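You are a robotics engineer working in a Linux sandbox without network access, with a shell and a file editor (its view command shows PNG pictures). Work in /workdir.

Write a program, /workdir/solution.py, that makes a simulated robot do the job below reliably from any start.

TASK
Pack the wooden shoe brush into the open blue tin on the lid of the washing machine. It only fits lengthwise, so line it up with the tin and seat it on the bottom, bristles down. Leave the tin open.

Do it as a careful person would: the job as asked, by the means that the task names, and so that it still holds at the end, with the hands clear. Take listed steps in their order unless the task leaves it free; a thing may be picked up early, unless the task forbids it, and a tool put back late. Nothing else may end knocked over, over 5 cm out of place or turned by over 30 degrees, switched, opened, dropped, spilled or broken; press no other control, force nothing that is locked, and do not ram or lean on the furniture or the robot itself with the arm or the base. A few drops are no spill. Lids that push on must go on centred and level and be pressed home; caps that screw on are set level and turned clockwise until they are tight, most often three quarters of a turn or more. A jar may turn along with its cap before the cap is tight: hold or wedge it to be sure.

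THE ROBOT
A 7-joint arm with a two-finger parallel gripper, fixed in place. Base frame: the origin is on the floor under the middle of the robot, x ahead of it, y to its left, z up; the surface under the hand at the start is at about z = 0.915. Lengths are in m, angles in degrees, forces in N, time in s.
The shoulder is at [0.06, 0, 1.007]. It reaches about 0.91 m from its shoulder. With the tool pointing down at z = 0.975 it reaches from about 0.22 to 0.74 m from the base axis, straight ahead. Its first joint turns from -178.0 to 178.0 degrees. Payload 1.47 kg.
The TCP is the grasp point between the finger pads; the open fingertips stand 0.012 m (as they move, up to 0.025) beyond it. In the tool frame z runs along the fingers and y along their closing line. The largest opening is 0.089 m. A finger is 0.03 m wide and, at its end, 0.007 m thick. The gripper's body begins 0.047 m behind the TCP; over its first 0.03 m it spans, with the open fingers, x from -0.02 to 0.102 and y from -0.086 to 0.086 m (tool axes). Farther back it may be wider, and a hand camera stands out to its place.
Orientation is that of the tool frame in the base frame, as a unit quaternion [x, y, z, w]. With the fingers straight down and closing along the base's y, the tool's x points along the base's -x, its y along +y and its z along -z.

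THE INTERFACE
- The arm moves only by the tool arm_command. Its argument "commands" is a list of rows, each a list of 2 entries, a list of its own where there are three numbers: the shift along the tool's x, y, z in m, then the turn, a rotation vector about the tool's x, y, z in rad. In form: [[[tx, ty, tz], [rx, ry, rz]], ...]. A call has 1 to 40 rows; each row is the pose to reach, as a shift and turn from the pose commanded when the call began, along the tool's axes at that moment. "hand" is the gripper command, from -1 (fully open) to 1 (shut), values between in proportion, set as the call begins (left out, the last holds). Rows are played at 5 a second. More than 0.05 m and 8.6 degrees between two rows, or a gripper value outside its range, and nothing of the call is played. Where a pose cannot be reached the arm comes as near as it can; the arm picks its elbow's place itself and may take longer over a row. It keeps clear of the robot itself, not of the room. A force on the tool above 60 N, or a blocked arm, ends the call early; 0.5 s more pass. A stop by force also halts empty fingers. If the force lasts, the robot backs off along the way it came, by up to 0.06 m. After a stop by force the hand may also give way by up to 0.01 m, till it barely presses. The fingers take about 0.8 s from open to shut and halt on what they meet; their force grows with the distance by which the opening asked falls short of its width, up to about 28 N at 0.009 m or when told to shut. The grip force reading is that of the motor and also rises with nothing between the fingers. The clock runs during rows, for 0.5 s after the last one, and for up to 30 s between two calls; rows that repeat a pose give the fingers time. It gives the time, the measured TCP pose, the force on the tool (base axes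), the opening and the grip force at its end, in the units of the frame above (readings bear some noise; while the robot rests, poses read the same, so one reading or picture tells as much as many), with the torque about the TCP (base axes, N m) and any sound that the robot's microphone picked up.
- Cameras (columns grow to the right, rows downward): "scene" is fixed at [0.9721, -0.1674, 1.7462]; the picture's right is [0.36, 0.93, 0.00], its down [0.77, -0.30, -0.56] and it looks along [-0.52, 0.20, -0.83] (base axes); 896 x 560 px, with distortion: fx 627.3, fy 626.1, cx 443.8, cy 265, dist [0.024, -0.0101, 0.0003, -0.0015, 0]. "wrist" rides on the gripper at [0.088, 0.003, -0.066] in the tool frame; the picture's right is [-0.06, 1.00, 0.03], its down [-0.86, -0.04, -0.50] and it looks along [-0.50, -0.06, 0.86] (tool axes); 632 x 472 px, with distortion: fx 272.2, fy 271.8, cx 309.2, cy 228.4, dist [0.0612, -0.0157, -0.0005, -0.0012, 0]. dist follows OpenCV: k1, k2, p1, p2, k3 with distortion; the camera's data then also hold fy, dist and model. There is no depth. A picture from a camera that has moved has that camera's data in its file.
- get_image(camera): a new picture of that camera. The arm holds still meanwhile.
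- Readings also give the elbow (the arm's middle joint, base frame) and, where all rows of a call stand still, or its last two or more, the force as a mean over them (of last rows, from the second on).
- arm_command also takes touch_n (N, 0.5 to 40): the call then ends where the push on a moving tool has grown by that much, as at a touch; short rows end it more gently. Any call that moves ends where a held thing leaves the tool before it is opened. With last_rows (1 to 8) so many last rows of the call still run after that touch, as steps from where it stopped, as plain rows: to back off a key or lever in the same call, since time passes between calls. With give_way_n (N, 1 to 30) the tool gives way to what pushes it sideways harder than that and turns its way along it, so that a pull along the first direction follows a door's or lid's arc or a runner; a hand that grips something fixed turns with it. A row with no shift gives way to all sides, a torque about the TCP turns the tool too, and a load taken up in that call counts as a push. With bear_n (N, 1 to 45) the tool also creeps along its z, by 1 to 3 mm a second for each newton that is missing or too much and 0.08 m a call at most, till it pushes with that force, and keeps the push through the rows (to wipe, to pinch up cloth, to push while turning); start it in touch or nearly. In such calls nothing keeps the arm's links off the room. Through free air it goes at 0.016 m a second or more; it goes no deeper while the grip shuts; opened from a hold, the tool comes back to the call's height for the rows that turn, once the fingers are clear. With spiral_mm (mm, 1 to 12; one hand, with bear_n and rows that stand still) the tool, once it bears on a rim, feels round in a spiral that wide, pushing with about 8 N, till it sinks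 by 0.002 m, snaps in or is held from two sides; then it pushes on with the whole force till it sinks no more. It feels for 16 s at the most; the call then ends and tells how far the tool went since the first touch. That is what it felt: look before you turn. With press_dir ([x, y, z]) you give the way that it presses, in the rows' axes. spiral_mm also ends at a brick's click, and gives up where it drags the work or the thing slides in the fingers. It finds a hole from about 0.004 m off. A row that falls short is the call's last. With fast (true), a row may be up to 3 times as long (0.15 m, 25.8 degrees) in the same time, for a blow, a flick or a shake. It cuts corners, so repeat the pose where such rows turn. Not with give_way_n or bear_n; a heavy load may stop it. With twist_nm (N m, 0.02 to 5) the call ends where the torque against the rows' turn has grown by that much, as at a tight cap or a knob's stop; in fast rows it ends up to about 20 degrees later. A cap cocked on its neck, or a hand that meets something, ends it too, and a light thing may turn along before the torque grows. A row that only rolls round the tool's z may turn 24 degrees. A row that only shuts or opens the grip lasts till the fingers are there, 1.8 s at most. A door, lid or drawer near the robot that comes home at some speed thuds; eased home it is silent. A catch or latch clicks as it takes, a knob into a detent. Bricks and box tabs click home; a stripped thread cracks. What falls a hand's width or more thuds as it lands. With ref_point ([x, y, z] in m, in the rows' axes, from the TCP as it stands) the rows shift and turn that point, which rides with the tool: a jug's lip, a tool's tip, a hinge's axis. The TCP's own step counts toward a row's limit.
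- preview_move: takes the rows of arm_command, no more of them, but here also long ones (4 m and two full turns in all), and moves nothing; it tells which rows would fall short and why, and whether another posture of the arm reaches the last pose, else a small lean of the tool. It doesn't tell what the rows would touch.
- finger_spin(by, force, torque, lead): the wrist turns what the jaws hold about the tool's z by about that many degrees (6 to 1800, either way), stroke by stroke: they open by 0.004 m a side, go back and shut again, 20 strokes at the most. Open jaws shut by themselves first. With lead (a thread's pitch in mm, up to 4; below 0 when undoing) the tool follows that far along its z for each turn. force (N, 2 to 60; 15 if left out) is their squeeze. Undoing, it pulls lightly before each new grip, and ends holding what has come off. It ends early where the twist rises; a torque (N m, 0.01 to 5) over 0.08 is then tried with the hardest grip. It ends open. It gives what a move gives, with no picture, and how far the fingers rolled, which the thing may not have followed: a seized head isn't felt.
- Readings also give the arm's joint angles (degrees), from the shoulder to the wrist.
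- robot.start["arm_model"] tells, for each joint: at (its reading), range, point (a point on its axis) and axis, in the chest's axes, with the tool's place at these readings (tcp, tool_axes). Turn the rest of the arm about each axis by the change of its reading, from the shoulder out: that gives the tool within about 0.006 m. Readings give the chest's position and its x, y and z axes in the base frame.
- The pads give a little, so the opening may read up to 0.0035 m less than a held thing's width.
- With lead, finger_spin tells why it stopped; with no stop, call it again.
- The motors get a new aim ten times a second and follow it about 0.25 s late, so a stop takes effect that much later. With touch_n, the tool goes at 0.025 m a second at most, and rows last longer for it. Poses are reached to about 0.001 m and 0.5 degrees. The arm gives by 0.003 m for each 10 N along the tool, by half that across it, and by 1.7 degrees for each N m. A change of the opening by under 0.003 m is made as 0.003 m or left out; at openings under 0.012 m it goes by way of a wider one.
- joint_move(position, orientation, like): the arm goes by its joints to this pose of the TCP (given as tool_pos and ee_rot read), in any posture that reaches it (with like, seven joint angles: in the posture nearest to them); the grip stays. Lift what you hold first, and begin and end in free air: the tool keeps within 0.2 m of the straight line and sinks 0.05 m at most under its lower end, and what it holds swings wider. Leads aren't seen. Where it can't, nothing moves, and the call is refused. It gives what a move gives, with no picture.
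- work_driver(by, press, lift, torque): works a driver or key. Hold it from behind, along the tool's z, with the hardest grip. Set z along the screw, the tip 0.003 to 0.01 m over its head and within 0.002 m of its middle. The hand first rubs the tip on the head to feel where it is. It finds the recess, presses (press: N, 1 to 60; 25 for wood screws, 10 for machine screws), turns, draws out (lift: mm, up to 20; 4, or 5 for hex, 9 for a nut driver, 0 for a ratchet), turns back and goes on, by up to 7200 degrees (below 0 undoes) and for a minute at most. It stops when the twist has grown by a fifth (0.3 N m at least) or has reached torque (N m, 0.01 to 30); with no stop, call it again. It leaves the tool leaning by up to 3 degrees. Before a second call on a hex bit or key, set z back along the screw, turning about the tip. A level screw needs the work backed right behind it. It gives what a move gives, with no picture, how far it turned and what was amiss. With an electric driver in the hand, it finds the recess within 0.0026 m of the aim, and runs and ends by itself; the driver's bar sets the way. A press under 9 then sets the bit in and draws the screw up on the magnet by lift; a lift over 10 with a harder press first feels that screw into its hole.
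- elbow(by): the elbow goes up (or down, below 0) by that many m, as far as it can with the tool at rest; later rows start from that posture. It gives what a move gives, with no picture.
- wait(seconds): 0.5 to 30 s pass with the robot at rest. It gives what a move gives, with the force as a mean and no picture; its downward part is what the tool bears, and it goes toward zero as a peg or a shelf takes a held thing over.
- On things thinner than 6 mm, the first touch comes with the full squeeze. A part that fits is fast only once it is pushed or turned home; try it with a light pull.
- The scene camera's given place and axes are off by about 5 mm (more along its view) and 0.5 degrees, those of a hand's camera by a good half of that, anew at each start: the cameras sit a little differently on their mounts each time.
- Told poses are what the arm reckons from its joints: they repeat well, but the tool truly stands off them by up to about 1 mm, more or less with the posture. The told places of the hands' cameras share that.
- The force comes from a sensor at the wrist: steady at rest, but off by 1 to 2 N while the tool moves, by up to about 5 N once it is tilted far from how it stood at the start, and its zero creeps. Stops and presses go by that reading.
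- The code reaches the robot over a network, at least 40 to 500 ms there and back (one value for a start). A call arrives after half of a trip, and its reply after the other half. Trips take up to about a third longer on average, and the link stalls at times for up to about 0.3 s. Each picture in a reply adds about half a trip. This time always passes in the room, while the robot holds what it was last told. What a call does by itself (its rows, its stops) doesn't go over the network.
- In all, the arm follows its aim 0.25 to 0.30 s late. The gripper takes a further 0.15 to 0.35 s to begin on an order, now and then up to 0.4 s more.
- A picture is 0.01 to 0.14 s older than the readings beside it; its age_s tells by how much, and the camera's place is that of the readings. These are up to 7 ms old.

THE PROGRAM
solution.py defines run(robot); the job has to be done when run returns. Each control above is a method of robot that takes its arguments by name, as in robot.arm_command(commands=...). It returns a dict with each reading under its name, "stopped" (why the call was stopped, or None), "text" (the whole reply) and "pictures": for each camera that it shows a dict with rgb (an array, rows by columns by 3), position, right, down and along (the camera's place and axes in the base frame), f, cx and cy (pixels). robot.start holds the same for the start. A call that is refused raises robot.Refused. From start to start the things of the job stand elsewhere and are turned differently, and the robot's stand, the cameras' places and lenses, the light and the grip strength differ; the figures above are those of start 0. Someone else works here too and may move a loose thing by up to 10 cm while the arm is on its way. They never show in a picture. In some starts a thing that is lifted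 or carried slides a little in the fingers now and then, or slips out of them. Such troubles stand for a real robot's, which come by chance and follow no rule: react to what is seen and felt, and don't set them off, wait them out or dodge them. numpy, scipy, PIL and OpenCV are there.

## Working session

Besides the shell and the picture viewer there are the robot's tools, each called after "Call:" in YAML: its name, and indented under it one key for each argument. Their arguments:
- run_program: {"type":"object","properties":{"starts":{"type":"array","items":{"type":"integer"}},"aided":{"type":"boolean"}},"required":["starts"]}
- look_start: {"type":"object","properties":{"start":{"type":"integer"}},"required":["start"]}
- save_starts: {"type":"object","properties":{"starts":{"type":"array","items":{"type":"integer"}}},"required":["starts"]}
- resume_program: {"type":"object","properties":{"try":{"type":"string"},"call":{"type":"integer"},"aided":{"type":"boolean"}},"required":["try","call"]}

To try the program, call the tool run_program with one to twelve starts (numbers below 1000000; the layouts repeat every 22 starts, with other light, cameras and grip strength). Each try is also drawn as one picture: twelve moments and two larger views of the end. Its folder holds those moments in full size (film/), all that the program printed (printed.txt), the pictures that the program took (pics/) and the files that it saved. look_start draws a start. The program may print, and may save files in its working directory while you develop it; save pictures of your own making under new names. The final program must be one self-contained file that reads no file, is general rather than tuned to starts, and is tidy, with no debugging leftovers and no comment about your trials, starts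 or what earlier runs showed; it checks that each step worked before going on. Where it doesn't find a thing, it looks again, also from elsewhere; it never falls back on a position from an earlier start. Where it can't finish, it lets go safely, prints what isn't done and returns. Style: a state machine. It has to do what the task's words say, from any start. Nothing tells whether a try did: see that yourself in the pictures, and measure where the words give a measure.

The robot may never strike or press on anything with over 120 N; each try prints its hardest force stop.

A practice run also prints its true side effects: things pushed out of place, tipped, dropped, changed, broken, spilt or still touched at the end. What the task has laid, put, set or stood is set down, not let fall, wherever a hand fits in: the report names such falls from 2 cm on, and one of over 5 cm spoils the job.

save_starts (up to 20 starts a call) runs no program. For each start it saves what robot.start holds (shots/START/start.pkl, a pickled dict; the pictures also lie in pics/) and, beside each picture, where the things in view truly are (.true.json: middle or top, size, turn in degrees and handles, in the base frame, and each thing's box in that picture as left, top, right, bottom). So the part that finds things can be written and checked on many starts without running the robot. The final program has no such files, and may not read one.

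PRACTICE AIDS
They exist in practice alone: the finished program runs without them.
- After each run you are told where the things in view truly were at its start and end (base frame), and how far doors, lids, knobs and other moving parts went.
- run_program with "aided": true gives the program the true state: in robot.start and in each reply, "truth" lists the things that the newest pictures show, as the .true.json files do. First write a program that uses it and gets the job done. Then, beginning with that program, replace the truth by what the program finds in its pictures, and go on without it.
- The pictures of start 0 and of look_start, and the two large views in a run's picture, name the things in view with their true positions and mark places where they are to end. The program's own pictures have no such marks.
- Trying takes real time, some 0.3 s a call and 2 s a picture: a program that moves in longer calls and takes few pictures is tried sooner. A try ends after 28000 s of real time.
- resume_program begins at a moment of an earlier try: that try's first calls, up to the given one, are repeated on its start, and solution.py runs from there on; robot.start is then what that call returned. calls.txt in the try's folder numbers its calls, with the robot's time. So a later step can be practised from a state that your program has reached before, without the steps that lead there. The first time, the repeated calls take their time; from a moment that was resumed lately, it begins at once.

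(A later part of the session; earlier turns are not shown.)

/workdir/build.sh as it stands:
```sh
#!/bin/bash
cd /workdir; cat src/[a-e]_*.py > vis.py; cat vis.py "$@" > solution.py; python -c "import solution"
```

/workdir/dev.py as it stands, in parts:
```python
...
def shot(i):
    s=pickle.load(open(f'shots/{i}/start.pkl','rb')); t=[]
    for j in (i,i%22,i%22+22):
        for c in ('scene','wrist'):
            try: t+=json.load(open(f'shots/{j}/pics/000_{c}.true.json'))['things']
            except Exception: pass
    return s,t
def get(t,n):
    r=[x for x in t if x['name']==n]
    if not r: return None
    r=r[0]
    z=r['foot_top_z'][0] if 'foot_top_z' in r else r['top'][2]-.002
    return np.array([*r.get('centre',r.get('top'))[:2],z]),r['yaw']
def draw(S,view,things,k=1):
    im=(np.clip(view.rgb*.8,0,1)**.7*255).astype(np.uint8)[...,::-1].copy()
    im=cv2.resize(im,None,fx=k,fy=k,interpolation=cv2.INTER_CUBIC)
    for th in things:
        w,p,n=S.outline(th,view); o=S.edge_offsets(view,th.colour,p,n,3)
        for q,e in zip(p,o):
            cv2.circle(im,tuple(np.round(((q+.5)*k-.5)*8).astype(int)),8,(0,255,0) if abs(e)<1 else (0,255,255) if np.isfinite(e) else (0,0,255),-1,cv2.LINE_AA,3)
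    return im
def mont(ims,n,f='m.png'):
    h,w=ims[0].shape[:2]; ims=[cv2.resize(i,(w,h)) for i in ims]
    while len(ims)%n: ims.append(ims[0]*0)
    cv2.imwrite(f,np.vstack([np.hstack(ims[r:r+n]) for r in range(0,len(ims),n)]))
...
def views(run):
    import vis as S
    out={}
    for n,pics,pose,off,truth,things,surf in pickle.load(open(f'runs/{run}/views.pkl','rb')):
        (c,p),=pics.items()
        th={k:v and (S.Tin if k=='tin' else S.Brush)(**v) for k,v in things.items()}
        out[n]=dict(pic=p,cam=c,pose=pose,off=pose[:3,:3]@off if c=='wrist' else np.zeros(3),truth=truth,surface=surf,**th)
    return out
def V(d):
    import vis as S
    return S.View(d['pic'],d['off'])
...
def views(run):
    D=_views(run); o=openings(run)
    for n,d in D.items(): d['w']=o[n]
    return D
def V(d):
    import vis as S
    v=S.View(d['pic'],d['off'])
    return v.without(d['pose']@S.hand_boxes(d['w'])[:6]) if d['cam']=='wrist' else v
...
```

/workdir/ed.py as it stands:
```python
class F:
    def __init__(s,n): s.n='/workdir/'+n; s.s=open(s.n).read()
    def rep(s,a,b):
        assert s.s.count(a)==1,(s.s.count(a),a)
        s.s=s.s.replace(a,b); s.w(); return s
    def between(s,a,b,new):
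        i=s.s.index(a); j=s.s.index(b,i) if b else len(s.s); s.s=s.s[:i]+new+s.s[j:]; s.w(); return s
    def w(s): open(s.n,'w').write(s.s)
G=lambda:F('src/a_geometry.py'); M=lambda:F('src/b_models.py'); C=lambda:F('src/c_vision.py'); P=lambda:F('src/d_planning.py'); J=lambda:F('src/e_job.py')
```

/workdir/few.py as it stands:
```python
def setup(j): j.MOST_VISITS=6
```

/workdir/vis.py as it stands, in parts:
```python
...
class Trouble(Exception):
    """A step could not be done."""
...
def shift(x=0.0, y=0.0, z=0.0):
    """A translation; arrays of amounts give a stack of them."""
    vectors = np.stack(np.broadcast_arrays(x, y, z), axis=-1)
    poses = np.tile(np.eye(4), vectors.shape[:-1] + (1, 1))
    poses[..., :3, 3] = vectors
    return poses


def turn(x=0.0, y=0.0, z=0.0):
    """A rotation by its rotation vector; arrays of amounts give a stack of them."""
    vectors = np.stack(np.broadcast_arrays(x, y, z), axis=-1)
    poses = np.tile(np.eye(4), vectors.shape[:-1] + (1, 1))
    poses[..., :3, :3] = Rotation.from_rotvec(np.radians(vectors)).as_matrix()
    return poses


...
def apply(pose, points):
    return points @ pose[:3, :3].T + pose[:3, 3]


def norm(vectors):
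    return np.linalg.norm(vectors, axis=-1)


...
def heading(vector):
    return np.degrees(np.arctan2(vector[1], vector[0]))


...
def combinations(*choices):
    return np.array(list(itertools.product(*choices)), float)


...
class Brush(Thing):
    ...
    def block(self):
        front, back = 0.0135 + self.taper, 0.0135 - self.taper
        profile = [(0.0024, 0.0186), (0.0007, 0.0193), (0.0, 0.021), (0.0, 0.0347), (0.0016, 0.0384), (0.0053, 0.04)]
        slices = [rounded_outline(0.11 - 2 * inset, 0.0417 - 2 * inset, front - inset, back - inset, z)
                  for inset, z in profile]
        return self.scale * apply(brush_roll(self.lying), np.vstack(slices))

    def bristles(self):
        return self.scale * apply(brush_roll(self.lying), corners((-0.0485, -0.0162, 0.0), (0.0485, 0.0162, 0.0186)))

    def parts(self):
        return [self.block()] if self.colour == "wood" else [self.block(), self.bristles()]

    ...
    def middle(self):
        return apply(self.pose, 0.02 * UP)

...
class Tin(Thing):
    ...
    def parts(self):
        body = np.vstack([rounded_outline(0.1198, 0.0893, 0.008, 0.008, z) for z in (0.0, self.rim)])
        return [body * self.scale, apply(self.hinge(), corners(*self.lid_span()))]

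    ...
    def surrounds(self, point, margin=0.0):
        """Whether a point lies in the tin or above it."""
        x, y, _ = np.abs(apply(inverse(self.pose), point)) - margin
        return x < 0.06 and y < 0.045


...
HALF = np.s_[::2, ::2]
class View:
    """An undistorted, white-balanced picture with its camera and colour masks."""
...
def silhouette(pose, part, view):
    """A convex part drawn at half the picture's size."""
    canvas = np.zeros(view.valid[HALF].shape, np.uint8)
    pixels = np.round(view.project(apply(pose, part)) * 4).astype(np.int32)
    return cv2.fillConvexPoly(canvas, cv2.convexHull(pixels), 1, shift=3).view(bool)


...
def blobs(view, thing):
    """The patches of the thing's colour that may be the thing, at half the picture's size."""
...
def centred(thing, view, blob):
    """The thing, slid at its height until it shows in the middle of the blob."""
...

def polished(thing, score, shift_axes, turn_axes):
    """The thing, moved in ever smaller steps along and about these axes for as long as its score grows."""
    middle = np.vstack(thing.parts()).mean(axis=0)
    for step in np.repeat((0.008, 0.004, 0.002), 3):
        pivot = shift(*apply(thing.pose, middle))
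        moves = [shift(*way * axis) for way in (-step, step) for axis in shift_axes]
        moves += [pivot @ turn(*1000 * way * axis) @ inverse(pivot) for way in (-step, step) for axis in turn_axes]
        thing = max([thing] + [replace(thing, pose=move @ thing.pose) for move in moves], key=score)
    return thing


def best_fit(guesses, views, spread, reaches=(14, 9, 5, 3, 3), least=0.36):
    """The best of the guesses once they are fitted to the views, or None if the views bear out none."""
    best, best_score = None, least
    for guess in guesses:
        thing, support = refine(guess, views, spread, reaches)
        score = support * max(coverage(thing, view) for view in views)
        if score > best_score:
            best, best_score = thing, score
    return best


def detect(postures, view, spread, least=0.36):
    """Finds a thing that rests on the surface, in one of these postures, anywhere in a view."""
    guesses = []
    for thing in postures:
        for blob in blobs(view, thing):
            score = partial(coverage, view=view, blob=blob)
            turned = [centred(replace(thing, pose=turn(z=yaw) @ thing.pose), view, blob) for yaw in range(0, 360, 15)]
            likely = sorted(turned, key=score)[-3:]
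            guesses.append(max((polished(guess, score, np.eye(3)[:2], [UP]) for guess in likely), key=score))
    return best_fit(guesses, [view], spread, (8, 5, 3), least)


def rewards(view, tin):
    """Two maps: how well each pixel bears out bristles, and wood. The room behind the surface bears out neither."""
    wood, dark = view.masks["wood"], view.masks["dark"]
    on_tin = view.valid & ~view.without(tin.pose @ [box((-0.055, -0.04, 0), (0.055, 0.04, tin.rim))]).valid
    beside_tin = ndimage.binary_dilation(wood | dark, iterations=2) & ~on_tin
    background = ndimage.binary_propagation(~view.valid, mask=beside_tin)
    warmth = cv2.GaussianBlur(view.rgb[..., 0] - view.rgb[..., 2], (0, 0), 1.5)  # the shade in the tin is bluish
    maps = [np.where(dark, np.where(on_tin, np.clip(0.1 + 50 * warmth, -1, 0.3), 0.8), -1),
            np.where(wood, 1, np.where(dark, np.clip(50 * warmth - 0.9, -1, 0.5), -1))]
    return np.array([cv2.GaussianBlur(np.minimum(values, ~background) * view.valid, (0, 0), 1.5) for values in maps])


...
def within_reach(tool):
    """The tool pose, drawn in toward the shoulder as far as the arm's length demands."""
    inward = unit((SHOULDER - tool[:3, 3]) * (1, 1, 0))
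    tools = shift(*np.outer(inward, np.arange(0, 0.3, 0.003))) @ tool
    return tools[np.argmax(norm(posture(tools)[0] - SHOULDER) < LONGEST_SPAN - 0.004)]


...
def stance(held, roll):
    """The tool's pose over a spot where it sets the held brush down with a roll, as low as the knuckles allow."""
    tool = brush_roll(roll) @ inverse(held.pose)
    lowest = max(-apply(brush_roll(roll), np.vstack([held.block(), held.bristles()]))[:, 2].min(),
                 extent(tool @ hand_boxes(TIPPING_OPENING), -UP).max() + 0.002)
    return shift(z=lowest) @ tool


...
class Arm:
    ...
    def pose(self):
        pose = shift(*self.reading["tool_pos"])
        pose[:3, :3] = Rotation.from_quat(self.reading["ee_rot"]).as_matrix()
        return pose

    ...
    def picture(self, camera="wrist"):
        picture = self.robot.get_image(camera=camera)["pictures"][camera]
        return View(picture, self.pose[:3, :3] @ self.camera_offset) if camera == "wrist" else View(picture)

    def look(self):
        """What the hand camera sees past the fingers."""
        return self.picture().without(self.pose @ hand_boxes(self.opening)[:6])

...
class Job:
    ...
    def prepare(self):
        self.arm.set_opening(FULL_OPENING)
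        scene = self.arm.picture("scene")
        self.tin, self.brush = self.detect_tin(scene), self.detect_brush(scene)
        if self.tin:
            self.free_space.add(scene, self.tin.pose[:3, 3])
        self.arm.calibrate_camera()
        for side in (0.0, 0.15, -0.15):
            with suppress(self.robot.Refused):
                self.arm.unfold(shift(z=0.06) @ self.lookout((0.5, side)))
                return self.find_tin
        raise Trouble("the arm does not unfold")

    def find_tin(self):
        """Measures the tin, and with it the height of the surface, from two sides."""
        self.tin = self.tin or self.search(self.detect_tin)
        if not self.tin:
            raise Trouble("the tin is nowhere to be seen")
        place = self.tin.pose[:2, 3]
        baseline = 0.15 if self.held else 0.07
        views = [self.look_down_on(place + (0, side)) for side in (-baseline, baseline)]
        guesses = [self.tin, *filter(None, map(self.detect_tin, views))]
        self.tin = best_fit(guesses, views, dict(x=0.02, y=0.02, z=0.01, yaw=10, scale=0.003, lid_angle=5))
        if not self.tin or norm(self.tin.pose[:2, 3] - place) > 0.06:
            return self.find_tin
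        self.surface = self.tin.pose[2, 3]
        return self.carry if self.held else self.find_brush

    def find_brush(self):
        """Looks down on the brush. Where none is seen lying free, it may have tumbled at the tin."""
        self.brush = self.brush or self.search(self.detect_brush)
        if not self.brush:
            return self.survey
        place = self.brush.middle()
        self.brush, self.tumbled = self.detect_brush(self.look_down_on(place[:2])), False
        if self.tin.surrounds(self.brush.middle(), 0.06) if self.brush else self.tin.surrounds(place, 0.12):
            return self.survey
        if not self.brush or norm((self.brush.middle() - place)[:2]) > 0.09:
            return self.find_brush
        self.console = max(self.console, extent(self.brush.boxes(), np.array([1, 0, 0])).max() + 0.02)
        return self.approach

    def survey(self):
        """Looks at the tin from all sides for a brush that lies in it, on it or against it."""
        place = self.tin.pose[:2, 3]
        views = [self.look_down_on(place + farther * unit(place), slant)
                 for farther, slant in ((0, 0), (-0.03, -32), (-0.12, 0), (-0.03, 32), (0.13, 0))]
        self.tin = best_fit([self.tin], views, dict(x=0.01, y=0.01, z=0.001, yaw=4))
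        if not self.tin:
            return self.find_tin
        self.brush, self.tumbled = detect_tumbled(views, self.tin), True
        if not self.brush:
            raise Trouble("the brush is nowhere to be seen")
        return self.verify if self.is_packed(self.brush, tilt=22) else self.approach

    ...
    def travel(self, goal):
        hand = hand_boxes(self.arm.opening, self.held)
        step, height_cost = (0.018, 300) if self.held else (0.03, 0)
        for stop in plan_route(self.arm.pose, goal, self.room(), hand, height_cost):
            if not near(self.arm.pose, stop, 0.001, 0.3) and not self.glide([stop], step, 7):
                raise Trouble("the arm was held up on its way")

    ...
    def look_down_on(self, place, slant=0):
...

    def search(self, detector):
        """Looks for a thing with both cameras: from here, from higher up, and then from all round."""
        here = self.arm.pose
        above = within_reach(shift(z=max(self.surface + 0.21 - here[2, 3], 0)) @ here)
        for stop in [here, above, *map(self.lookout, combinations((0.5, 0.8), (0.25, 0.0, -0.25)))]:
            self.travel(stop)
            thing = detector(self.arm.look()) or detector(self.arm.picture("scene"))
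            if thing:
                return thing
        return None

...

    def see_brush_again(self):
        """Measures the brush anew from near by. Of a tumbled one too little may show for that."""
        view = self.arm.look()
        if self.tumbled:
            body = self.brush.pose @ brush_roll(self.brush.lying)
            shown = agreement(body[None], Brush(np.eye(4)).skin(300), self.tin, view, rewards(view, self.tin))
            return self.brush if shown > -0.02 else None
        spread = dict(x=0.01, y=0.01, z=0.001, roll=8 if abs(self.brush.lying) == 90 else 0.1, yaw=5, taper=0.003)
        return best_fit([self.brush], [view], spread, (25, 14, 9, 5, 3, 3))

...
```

```bash
cd /workdir && sed -n '/STATE find_brush/,$p' runs/017_start16/log.txt | cut -c1-150 | head -50
```

```text
STATE find_brush
   9 pic wrist  brush:[0.571, -0.182] z0.929 y-5.0 t55 s tin:[0.587, -0.193] z0.931 y175.0 t0
     fit Brush [0.5678 -0.1917 0.9308 yaw -165.3 tilt 0.0] sup 0.41 cov 0.82 {'lying': 0.0, 'scale': 0.9998, 'taper': -0.0007}
     fit Brush [0.3663 -0.1562 0.9308 yaw -90.7 tilt 0.0] sup 0.38 cov 0.68 {'lying': 0.0, 'scale': 1.0, 'taper': 0.0005}
     fit Brush [0.3715 0.0605 0.9308 yaw 51.7 tilt 0.0] sup 0.03 cov 0.62 {'lying': 0.0, 'scale': 1.0, 'taper': -0.0}
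     fit Brush [0.5678 -0.1917 0.9308 yaw -165.3 tilt 0.0] sup 0.41 cov 0.82 {'lying': 0.0, 'scale': 0.9998, 'taper': -0.0007}
     fit Brush [0.3663 -0.1562 0.9308 yaw -90.7 tilt 0.0] sup 0.38 cov 0.68 {'lying': 0.0, 'scale': 1.0, 'taper': 0.0005}
     fit Brush [0.3715 0.0605 0.9308 yaw 51.7 tilt 0.0] sup 0.03 cov 0.62 {'lying': 0.0, 'scale': 1.0, 'taper': -0.0}
     fit Brush [0.5727 -0.2084 0.9308 yaw -165.3 tilt 0.0] sup 0.36 cov 0.68 {'lying': 90.0, 'scale': 0.9997, 'taper': -0.0003}
     fit Brush [0.3570 -0.1561 0.9308 yaw 89.1 tilt 0.0] sup 0.41 cov 0.65 {'lying': 90.0, 'scale': 1.0, 'taper': -0.0002}
     fit Brush [0.3307 0.0697 0.9308 yaw 149.9 tilt 0.0] sup 0.13 cov 0.81 {'lying': 90.0, 'scale': 1.0, 'taper': 0.0}
     fit Brush [0.5929 -0.1952 0.9308 yaw -136.1 tilt 0.0] sup 0.07 cov 0.29 {'lying': 180.0, 'scale': 1.0001, 'taper': 0.0}
     fit Brush [0.5340 0.1988 0.9308 yaw -103.0 tilt 0.0] sup 0.03 cov 0.13 {'lying': 180.0, 'scale': 1.0, 'taper': 0.0}
   10 pic scene  brush:[0.571, -0.182] z0.929 y-5.0 t55 s tin:[0.587, -0.193] z0.931 y175.0 t0
     fit Brush [0.6181 -0.1604 0.9308 yaw -29.0 tilt 0.0] sup 0.16 cov 0.67 {'lying': 0.0, 'scale': 0.9996, 'taper': 0.0008}
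     fit Brush [0.6181 -0.1604 0.9308 yaw -29.0 tilt 0.0] sup 0.16 cov 0.67 {'lying': 0.0, 'scale': 0.9996, 'taper': 0.0008}
     fit Brush [0.5981 -0.1719 0.9308 yaw 105.1 tilt 0.0] sup 0.26 cov 0.70 {'lying': 90.0, 'scale': 1.0, 'taper': 0.0002}
     fit Brush [0.5787 -0.1855 0.9308 yaw -137.0 tilt 0.0] sup 0.06 cov 0.37 {'lying': 180.0, 'scale': 1.0001, 'taper': -0.0}
     fit Brush [0.9788 0.1924 0.9308 yaw 172.0 tilt 0.0] sup 0.43 cov 0.53 {'lying': 180.0, 'scale': 1.0004, 'taper': -0.0007}
     fit Brush [0.8211 -0.2210 0.9308 yaw 163.1 tilt 0.0] sup 0.21 cov 0.35 {'lying': 180.0, 'scale': 0.9996, 'taper': 0.0}
     fit Brush [0.7142 0.0100 0.9308 yaw 55.0 tilt 0.0] sup 0.35 cov 0.46 {'lying': 180.0, 'scale': 0.9996, 'taper': -0.0005}
   11 t74 1r  [0.5251 -0.1024 1.1401 yaw -12.2 tilt 29.7] w 0.0888 F [-0.1, -0.2, -0.3] j [-6, -22, -5, 122, -4, 51, 2]   brush:[0.571, -0.182] z0.929
   12 pic wrist  brush:[0.571, -0.182] z0.929 y-5.0 t55 s tin:[0.587, -0.193] z0.931 y175.0 t0
     fit Brush [0.5762 -0.1892 0.9308 yaw -165.6 tilt 0.0] sup 0.41 cov 0.82 {'lying': 0.0, 'scale': 0.9999, 'taper': -0.0001}
     fit Brush [0.3659 -0.1570 0.9308 yaw -90.5 tilt 0.0] sup 0.39 cov 0.68 {'lying': 0.0, 'scale': 1.0, 'taper': 0.0001}
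     fit Brush [0.5762 -0.1892 0.9308 yaw -165.6 tilt 0.0] sup 0.41 cov 0.82 {'lying': 0.0, 'scale': 0.9999, 'taper': -0.0001}
     fit Brush [0.3659 -0.1570 0.9308 yaw -90.5 tilt 0.0] sup 0.39 cov 0.68 {'lying': 0.0, 'scale': 1.0, 'taper': 0.0001}
     fit Brush [0.5701 -0.2089 0.9308 yaw -165.5 tilt 0.0] sup 0.38 cov 0.69 {'lying': 90.0, 'scale': 0.9998, 'taper': -0.0007}
     fit Brush [0.3403 -0.1497 0.9308 yaw 61.2 tilt 0.0] sup 0.11 cov 0.72 {'lying': 90.0, 'scale': 0.9999, 'taper': 0.0001}
     fit Brush [0.5948 -0.1944 0.9308 yaw -133.4 tilt 0.0] sup 0.10 cov 0.31 {'lying': 180.0, 'scale': 0.9999, 'taper': -0.0001}
     fit Brush [0.5311 0.2029 0.9308 yaw -84.0 tilt 0.0] sup 0.00 cov 0.14 {'lying': 180.0, 'scale': 1.0, 'taper': 0.0}
   13 pic scene  brush:[0.571, -0.182] z0.929 y-5.0 t55 s tin:[0.587, -0.193] z0.931 y175.0 t0
     fit Brush [0.6188 -0.1603 0.9308 yaw -31.1 tilt 0.0] sup 0.15 cov 0.67 {'lying': 0.0, 'scale': 0.9997, 'taper': 0.0005}
     fit Brush [0.6188 -0.1603 0.9308 yaw -31.1 tilt 0.0] sup 0.15 cov 0.67 {'lying': 0.0, 'scale': 0.9997, 'taper': 0.0005}
     fit Brush [0.6078 -0.1708 0.9309 yaw 131.0 tilt 0.0] sup 0.19 cov 0.68 {'lying': 90.0, 'scale': 1.0, 'taper': 0.0002}
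     fit Brush [0.5869 -0.1795 0.9308 yaw -131.6 tilt 0.0] sup 0.05 cov 0.38 {'lying': 180.0, 'scale': 1.0001, 'taper': 0.0}
     fit Brush [0.9965 0.2036 0.9309 yaw -9.7 tilt 0.0] sup 0.41 cov 0.55 {'lying': 180.0, 'scale': 1.0004, 'taper': 0.0007}
     fit Brush [0.7225 0.0155 0.9309 yaw -124.1 tilt 0.0] sup 0.32 cov 0.47 {'lying': 180.0, 'scale': 0.9995, 'taper': 0.0005}
     fit Brush [0.8178 -0.2194 0.9308 yaw 165.5 tilt 0.0] sup 0.18 cov 0.35 {'lying': 180.0, 'scale': 1.0, 'taper': -0.0}
   14 t80 12r  [0.4474 0.2205 1.1423 yaw 29.9 tilt 30.1] w 0.0888 F [0.4, -0.7, -0.2] j [16, -29, 10, 127, 8, 52, -6]   brush:[0.571, -0.182] z0.929 y
   15 pic wrist  brush:[0.571, -0.182] z0.929 y-5.0 t55
     fit Brush [0.3604 0.3148 0.9308 yaw 89.9 tilt 0.0] sup 0.51 cov 0.70 {'lying': 0.0, 'scale': 1.0, 'taper': -0.0008}
     fit Brush [0.3487 0.1062 0.9308 yaw 90.0 tilt 0.0] sup 0.24 cov 0.73 {'lying': 0.0, 'scale': 1.0, 'taper': 0.0003}
     fit Brush [0.3521 0.3304 0.9308 yaw 103.9 tilt 0.0] sup 0.15 cov 0.64 {'lying': 0.0, 'scale': 0.9997, 'taper': -0.0007}
     fit Brush [0.3604 0.3148 0.9308 yaw 89.9 tilt 0.0] sup 0.51 cov 0.70 {'lying': 0.0, 'scale': 1.0, 'taper': -0.0008}
     fit Brush [0.3487 0.1062 0.9308 yaw 90.0 tilt 0.0] sup 0.24 cov 0.73 {'lying': 0.0, 'scale': 1.0, 'taper': 0.0003}
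     fit Brush [0.3521 0.3304 0.9308 yaw 103.9 tilt 0.0] sup 0.15 cov 0.64 {'lying': 0.0, 'scale': 0.9997, 'taper': -0.0007}
     fit Brush [0.3558 0.3164 0.9311 yaw 90.2 tilt 0.0] sup 0.67 cov 0.70 {'lying': 90.0, 'scale': 1.0018, 'taper': -0.0}
     fit Brush [0.3320 0.0976 0.9308 yaw 90.1 tilt 0.0] sup 0.28 cov 0.76 {'lying': 90.0, 'scale': 1.0, 'taper': -0.0001}
     fit Brush [0.3387 0.3303 0.9308 yaw 115.3 tilt 0.0] sup 0.11 cov 0.57 {'lying': 90.0, 'scale': 0.9999, 'taper': -0.0002}
```

```bash
cd /workdir && grep -h "=>" runs/017_start16/log.txt runs/018_start20/log.txt runs/015_start10/log.txt| sed 's/tin \[[^]]*\]//' | cut -c1-120 | head -20; cat > /tmp/a.py <<'E'
from dev import *
import vis as S
D=views('017_start16'); D2=views('018_start20');D3=views('015_start10')
mont([draw(S,V(D[n]),[]) for n in (9,15,10)]+[draw(S,V(D3[n]),[]) for n in (15,17,19) if n in D3],3)
E
PYTHONPATH=. python /tmp/a.py
```

```text
  =>   
  =>   
  =>   
  =>   
  =>   
  =>   
  =>   
  =>   
  =>   
  =>   
  =>   
  =>   
  =>   
  =>   
  =>   brush [0.5229 -0.0880 0.9827 yaw -152.6 tilt 87.7] 0 
  =>   brush [0.5229 -0.0880 0.9827 yaw -152.6 tilt 87.7] 0 
  =>   held [0.0074 0.0038 0.0644 yaw -179.8 tilt 40.5] 0 carried [0.5229 -0.0880 0.9827 yaw -152.6 tilt 87.7]
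  =>   held [0.0055 -0.0006 0.0648 yaw 179.8 tilt 40.6] 0 carried [0.5187 -0.0859 1.0649 yaw -150.1 tilt 88.2]
  =>   held [0.0055 -0.0006 0.0648 yaw 179.8 tilt 40.6] 0 carried [0.5187 -0.0859 1.0649 yaw -150.1 tilt 88.2]
  =>   brush [0.6807 -0.0398 0.9235 yaw -104.8 tilt 0.2] 0 Traceback (most recent call last):
  File "/tmp/a.py", line 1, in <module>
    from dev import *
  File "/workdir/dev.py", line 1, in <module>
    import pickle,json,numpy as np,cv2
ModuleNotFoundError: No module named 'cv2'
```

```bash
cd /workdir && python - < /tmp/a.py
```

```text
(no output)
```

View /workdir/m.png

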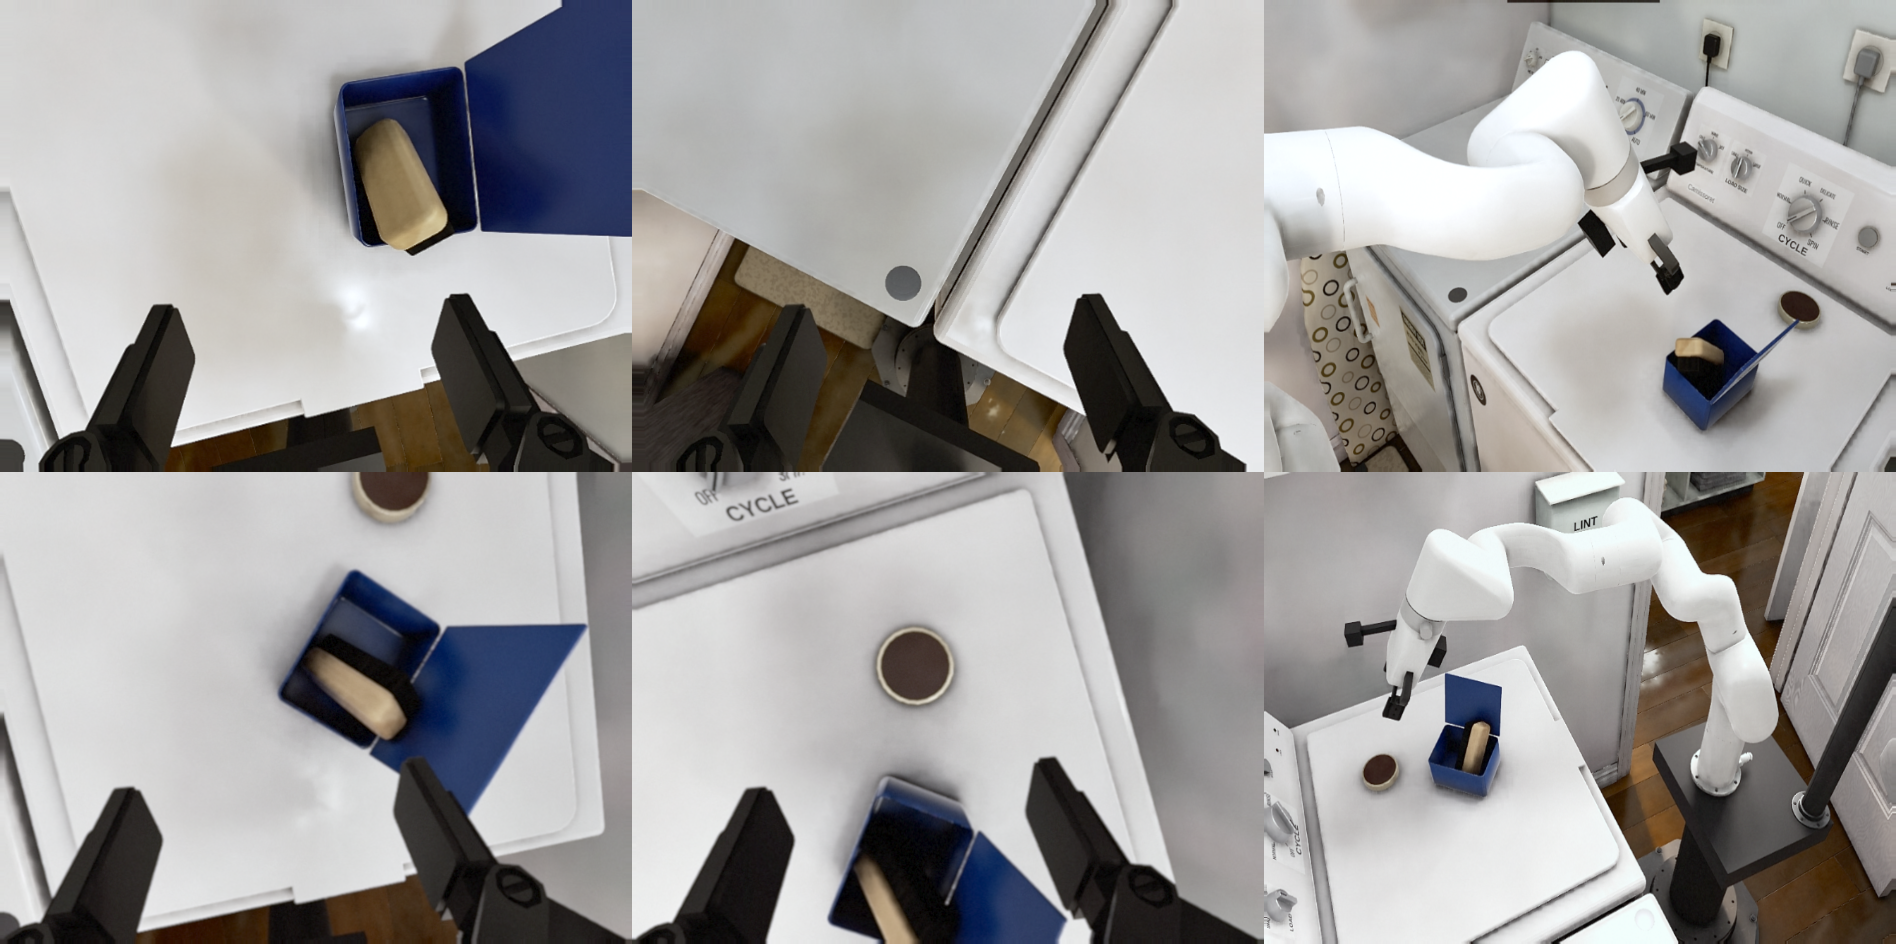

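```bash
cd /workdir && cat > /tmp/e.py <<'E'
from ed import *
c=C()
c.between("def polished(","def best_fit",'''def polished(thing, score):
    """The thing, slid and turned on the surface in ever smaller steps for as long as its score grows."""
    for step in np.repeat((0.008, 0.004, 0.002), 3):
        moves = [move for way in (-step, step) for move in (shift(x=way), shift(y=way), turn(z=1000 * way))]
        thing = max([thing] + [replace(thing, pose=thing.pose @ move) for move in moves], key=score)
    return thing


''')
c.between("def detect(","def rewards",'''def placements(thing, view):
    """For each patch of the thing's colour, the thing resting on the surface so that it covers the patch best."""
    for blob in blobs(view, thing):
        score = partial(coverage, view=view, blob=blob)
        turned = [centred(replace(thing, pose=turn(z=yaw) @ thing.pose), view, blob) for yaw in range(0, 360, 15)]
        yield max((polished(guess, score) for guess in sorted(turned, key=score)[-3:]), key=score)


def stands_out(brush, view):
    """Whether the brush is set off from its surroundings, as a patch of the wooden floor is not."""
    distance = ndimage.distance_transform_edt(~silhouette(brush.pose, brush.vertices(), view))
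    ring = (distance > 3) & (distance < 9) & view.valid[HALF]
    return np.count_nonzero(ring & view.masks["wood or dark"][HALF]) < 0.3 * np.count_nonzero(ring)


def detect_tin(view, surface):
    spread = dict(x=0.02, y=0.02, z=0.003, yaw=10, lid_angle=3)
    return best_fit(placements(Tin(shift(z=surface)), view), [view], spread, (8, 5, 3))


def detect_brush(view, surface):
    """Finds the brush where it lies free: on its bristles, on a side or on its back."""
    spread, guesses = dict(x=0.02, y=0.02, z=0.001, yaw=10, scale=0.005, taper=0.003), []
    for lying, least in ((0, 0.8), (90, 0.8), (180, 0.45)):
        guesses += [guess for guess in placements(Brush(shift(z=surface), lying), view) if stands_out(guess, view)]
        brush = best_fit(guesses, [view], spread, (8, 5, 3), least)
        if brush:
            break
    return brush


''')
M().rep("    def parts(self):\n        return [self.block()] if","    def vertices(self):\n        return np.vstack([self.block(), self.bristles()])\n\n    def parts(self):\n        return [self.block()] if")
P().rep("np.vstack([held.block(), held.bristles()])","held.vertices()")
j=J()
j.between("    def search(","    def see_brush_again",'''    def sightings(self, last_known, detect):
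        """Where a thing may be: where it last was, then wherever a camera shows it from here, above and all round."""
        if last_known:
            yield last_known
        here = self.arm.pose
        above = within_reach(shift(z=max(self.surface + 0.21 - here[2, 3], 0)) @ here)
        for stop in [here, above, *map(self.lookout, combinations((0.5, 0.8), (0.25, 0.0, -0.25)))]:
            self.travel(stop)
            views = self.arm.look(), self.arm.picture("scene")
            yield from filter(None, (detect(view, self.surface) for view in views))

''')
j.rep("self.detect_tin(scene), self.detect_brush(scene)","detect_tin(scene, self.surface), detect_brush(scene, self.surface)")
j.between("    def find_tin(","    def survey(",'''    def find_tin(self):
        """Measures the tin, and with it the height of the surface, from two sides."""
        baseline = 0.15 if self.held else 0.07
        for sighting in self.sightings(self.tin, detect_tin):
            self.tin, place = sighting, sighting.pose[:2, 3]
            views = [self.look_down_on(place + (0, side)) for side in (-baseline, baseline)]
            guesses = filter(None, [sighting, *(detect_tin(view, self.surface) for view in views)])
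            self.tin = best_fit(guesses, views, dict(x=0.02, y=0.02, z=0.01, yaw=10, scale=0.003, lid_angle=5))
            if self.tin and norm(self.tin.pose[:2, 3] - place) > 0.06:
                return self.find_tin
            if self.tin:
                self.surface = self.tin.pose[2, 3]
                return self.carry if self.held else self.find_brush
        raise Trouble("the tin is nowhere to be seen")

    def find_brush(self):
        """Looks down on the brush. Where none is seen lying free, it may have tumbled at the tin."""
        for sighting in self.sightings(self.brush, detect_brush):
            place = sighting.middle()
            self.brush, self.tumbled = detect_brush(self.look_down_on(place[:2]), self.surface), False
            if self.tin.surrounds(self.brush.middle(), 0.06) if self.brush else self.tin.surrounds(place, 0.12):
                break
            if self.brush and norm((self.brush.middle() - place)[:2]) > 0.09:
                return self.find_brush
            if self.brush:
                self.console = max(self.console, apply(self.brush.pose, self.brush.vertices())[:, 0].max() + 0.02)
                return self.approach
        return self.survey

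''')
E
PYTHONPATH=.:$PYTHONPATH python /tmp/e.py; ./build.sh hook.py few.py; cat t2.py
```

```text
import vis as S, time
from dev import *
from vis import *
np.set_printoptions(precision=1,suppress=True)
L=[]
_r=S.refine
def refine(t,v,s,r):
    o,su=_r(t,v,s,r); L.append((getattr(o,'lying',''),round(su*coverage(o,v[0]),2))); return o,su
S.refine=refine
for i in range(32):
    s,t=shot(i); t0=time.time(); v=View(s['pictures']['scene']); out=f'{i:2d} '
    for P,name,m,sp in (([Tin(shift(z=.925))],'laces tin',360,dict(x=0.02, y=0.02, z=0.003, yaw=10, lid_angle=3)),([Brush(shift(z=.925),l) for l in (0,90,180)],'shoe brush',180,dict(x=0.02, y=0.02, z=0.001, yaw=10, taper=0.003))):
        p,y=get(t,name); L.clear()
        th=detect(P,v,sp)
        out+=(f"{(th.pose[:2,3]-p[:2])*1e3} {(heading(th.pose[:3,0])-y+m/2)%m-m/2:.1f} " if th else 'NONE ')+' '.join(f'{a}:{b}' for a,b in L)+' | '
    print(out,f'{time.time()-t0:.1f}s')
```

```bash
cd /workdir && cat > t2.py <<'E'
import vis as S, time
from dev import *
from vis import *
from multiprocessing import Pool
np.set_printoptions(precision=0,suppress=True)
def f(i):
    s,t=shot(i); t0=time.time(); v=View(s['pictures']['scene']); out=f'{i:2d} '
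    for det,name,m in ((detect_tin,'laces tin',360),(detect_brush,'shoe brush',180)):
        p,y=get(t,name)
        th=det(v,.925)
        out+=(f"{(th.pose[:2,3]-p[:2])*1e3} {(heading(th.pose[:3,0])-y+m/2)%m-m/2:.0f} {getattr(th,'lying','')}" if th else 'NONE ')+' | '
    return out+f'{time.time()-t0:.1f}s'
if __name__=='__main__':
    with Pool(4) as p: print('\n'.join(p.map(f,range(32))))
E
nproc; OMP_NUM_THREADS=1 python t2.py
```

```text
2
 0 [-12.  -7.] -0  | [-10.  -5.] -0 0 | 1.7s
 1 [3. 6.] 0  | [ 6. -3.] -0 0 | 1.6s
 2 [-1.  3.] 0  | [-1.  2.] -1 0 | 1.6s
 3 [ 2. -1.] 0  | [ 1. -2.] 0 0 | 1.8s
 4 [ 3. -6.] 0  | [-2. -6.] 1 0 | 1.4s
 5 [7. 2.] 0  | [5. 2.] 0 0 | 1.8s
 6 [-6.  1.] -1  | [-6.  0.] -0 0 | 2.6s
 7 [  2. -15.] 1  | [  2. -12.] 1 0 | 1.5s
 8 [-17.  -3.] 0  | [-11.  -4.] 0 0 | 3.8s
 9 [2. 1.] 0  | [2. 0.] 0 0 | 1.4s
10 [ 15. -30.] 1  | [ 16. -25.] -0 0 | 1.8s
11 [13.  5.] 0  | [9. 2.] 1 0 | 5.8s
12 [ 5. -8.] 0  | [ 5. -7.] -0 0 | 1.1s
13 [-4. 17.] -0  | [-10.  11.] -1 0 | 1.2s
14 [-1. -4.] 1  | [-4. -5.] -0 0 | 5.4s
15 [7. 1.] -0  | [15. -6.] -1 0 | 1.4s
16 [-1.  8.] 0  | [ 0. 10.] 0 0 | 1.4s
17 [ 0. 12.] 0  | [-1. 12.] 0 0 | 1.5s
18 [-0. -3.] 0  | [ 3. -1.] -0 0 | 1.5s
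19 [-10.  -7.] -1  | [-6. -7.] -1 0 | 1.5s
20 [ -5. -13.] 1  | [ -4. -13.] -0 0 | 1.4s
21 [-4.  1.] -0  | [-4. -0.] 0 0 | 1.4s
22 [0. 5.] -0  | [-4.  5.] 0 0 | 1.4s
23 [15. -7.] 0  | [ 25. -10.] -0 0 | 1.7s
24 [-4. -0.] 0  | [-6.  1.] 0 0 | 1.2s
25 [-3. -3.] 0  | [-4. -2.] 0 0 | 0.5s
26 [10. -3.] -1  | [ 6. -5.] 1 0 | 3.8s
27 [5. 2.] -0  | [3. 4.] -0 0 | 0.7s
28 [-2. -3.] 0  | [-3. -2.] 0 0 | 1.5s
29 [-11.  -2.] -0  | [-13.   3.] 1 0 | 1.6s
30 [3. 0.] -1  | [ 6. -1.] 0 0 | 0.8s
31 [-6.  6.] 0  | [-7.  8.] 1 0 | 1.7s
```

Call:
resume_program:
  try: "010_start16"
  call: 35
  aided: true

```text
start 16: the program ran to its end; ended at 218 s after 85 calls; force stops 0; side effects: none; picture: runs/019_start16/film.png
truly, at the start (base frame, m): shoe brush middle [0.732, 0.06, 0.951], turned 76.0 degrees; laces tin top [0.589, -0.194, 0.933], turned 174.0 degrees
truly, at the end (base frame, m): shoe brush middle [0.586, -0.194, 0.955], turned -3.0 degrees; laces tin top [0.587, -0.19, 0.933], turned 177.0 degrees; laces tin lid middle [0.584, -0.252, 1.038], turned to 110.0 degrees (shut 0.0, open 110.0); laces tin middle [0.587, -0.19, 0.961], turned 177.0 degrees; washer lid middle [0.646, -0.119, 0.926], turned to -0.0 degrees (shut 0.0, open 100.0); open polish tin middle [0.825, -0.219, 0.938], turned 0.0 degrees; washer cycle dial middle [0.952, -0.139, 1.011], turned to 0.0 degrees (shut 0.0, open 275.0)
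truly, parts that move: laces tin lid turns from 0 (shut) to 110 (open) degrees: 110 at the start, 110 to 110 on the way, 110 at the end; washer lid turns from 0 (shut) to 100 (open) degrees: -0 at the start, -0 to -0 on the way, -0 at the end; washer start button slides from 0 (shut) to 4 (open) mm: -0 at the start, -0 to -0 on the way, -0 at the end; washer cycle dial turns from 0 (shut) to 275 (open) degrees: 0 at the start, 0 to 0 on the way, 0 at the end; washer temperature knob turns from 0 (shut) to 120 (open) degrees: 0 at the start, 0 to 0 on the way, 0 at the end; dryer timer dial turns from 0 (shut) to 280 (open) degrees: -0 at the start, -0 to -0 on the way, -0 at the end; washer load size knob turns from 0 (shut) to 120 (open) degrees: 60 at the start, 60 to 60 on the way, 60 at the end; dryer start button slides from 0 (shut) to 4 (open) mm: -0 at the start, -0 to -0 on the way, -0 at the end
Done: the brush lies in the open tin, bristles down.
T B S A G L C park B A G L C align insert release verify t=217
```

```bash
cd /workdir && echo 'def setup(j): j.MOST_VISITS=12' > few.py; ./build.sh hook.py few.py
```

```text
(no output)
```

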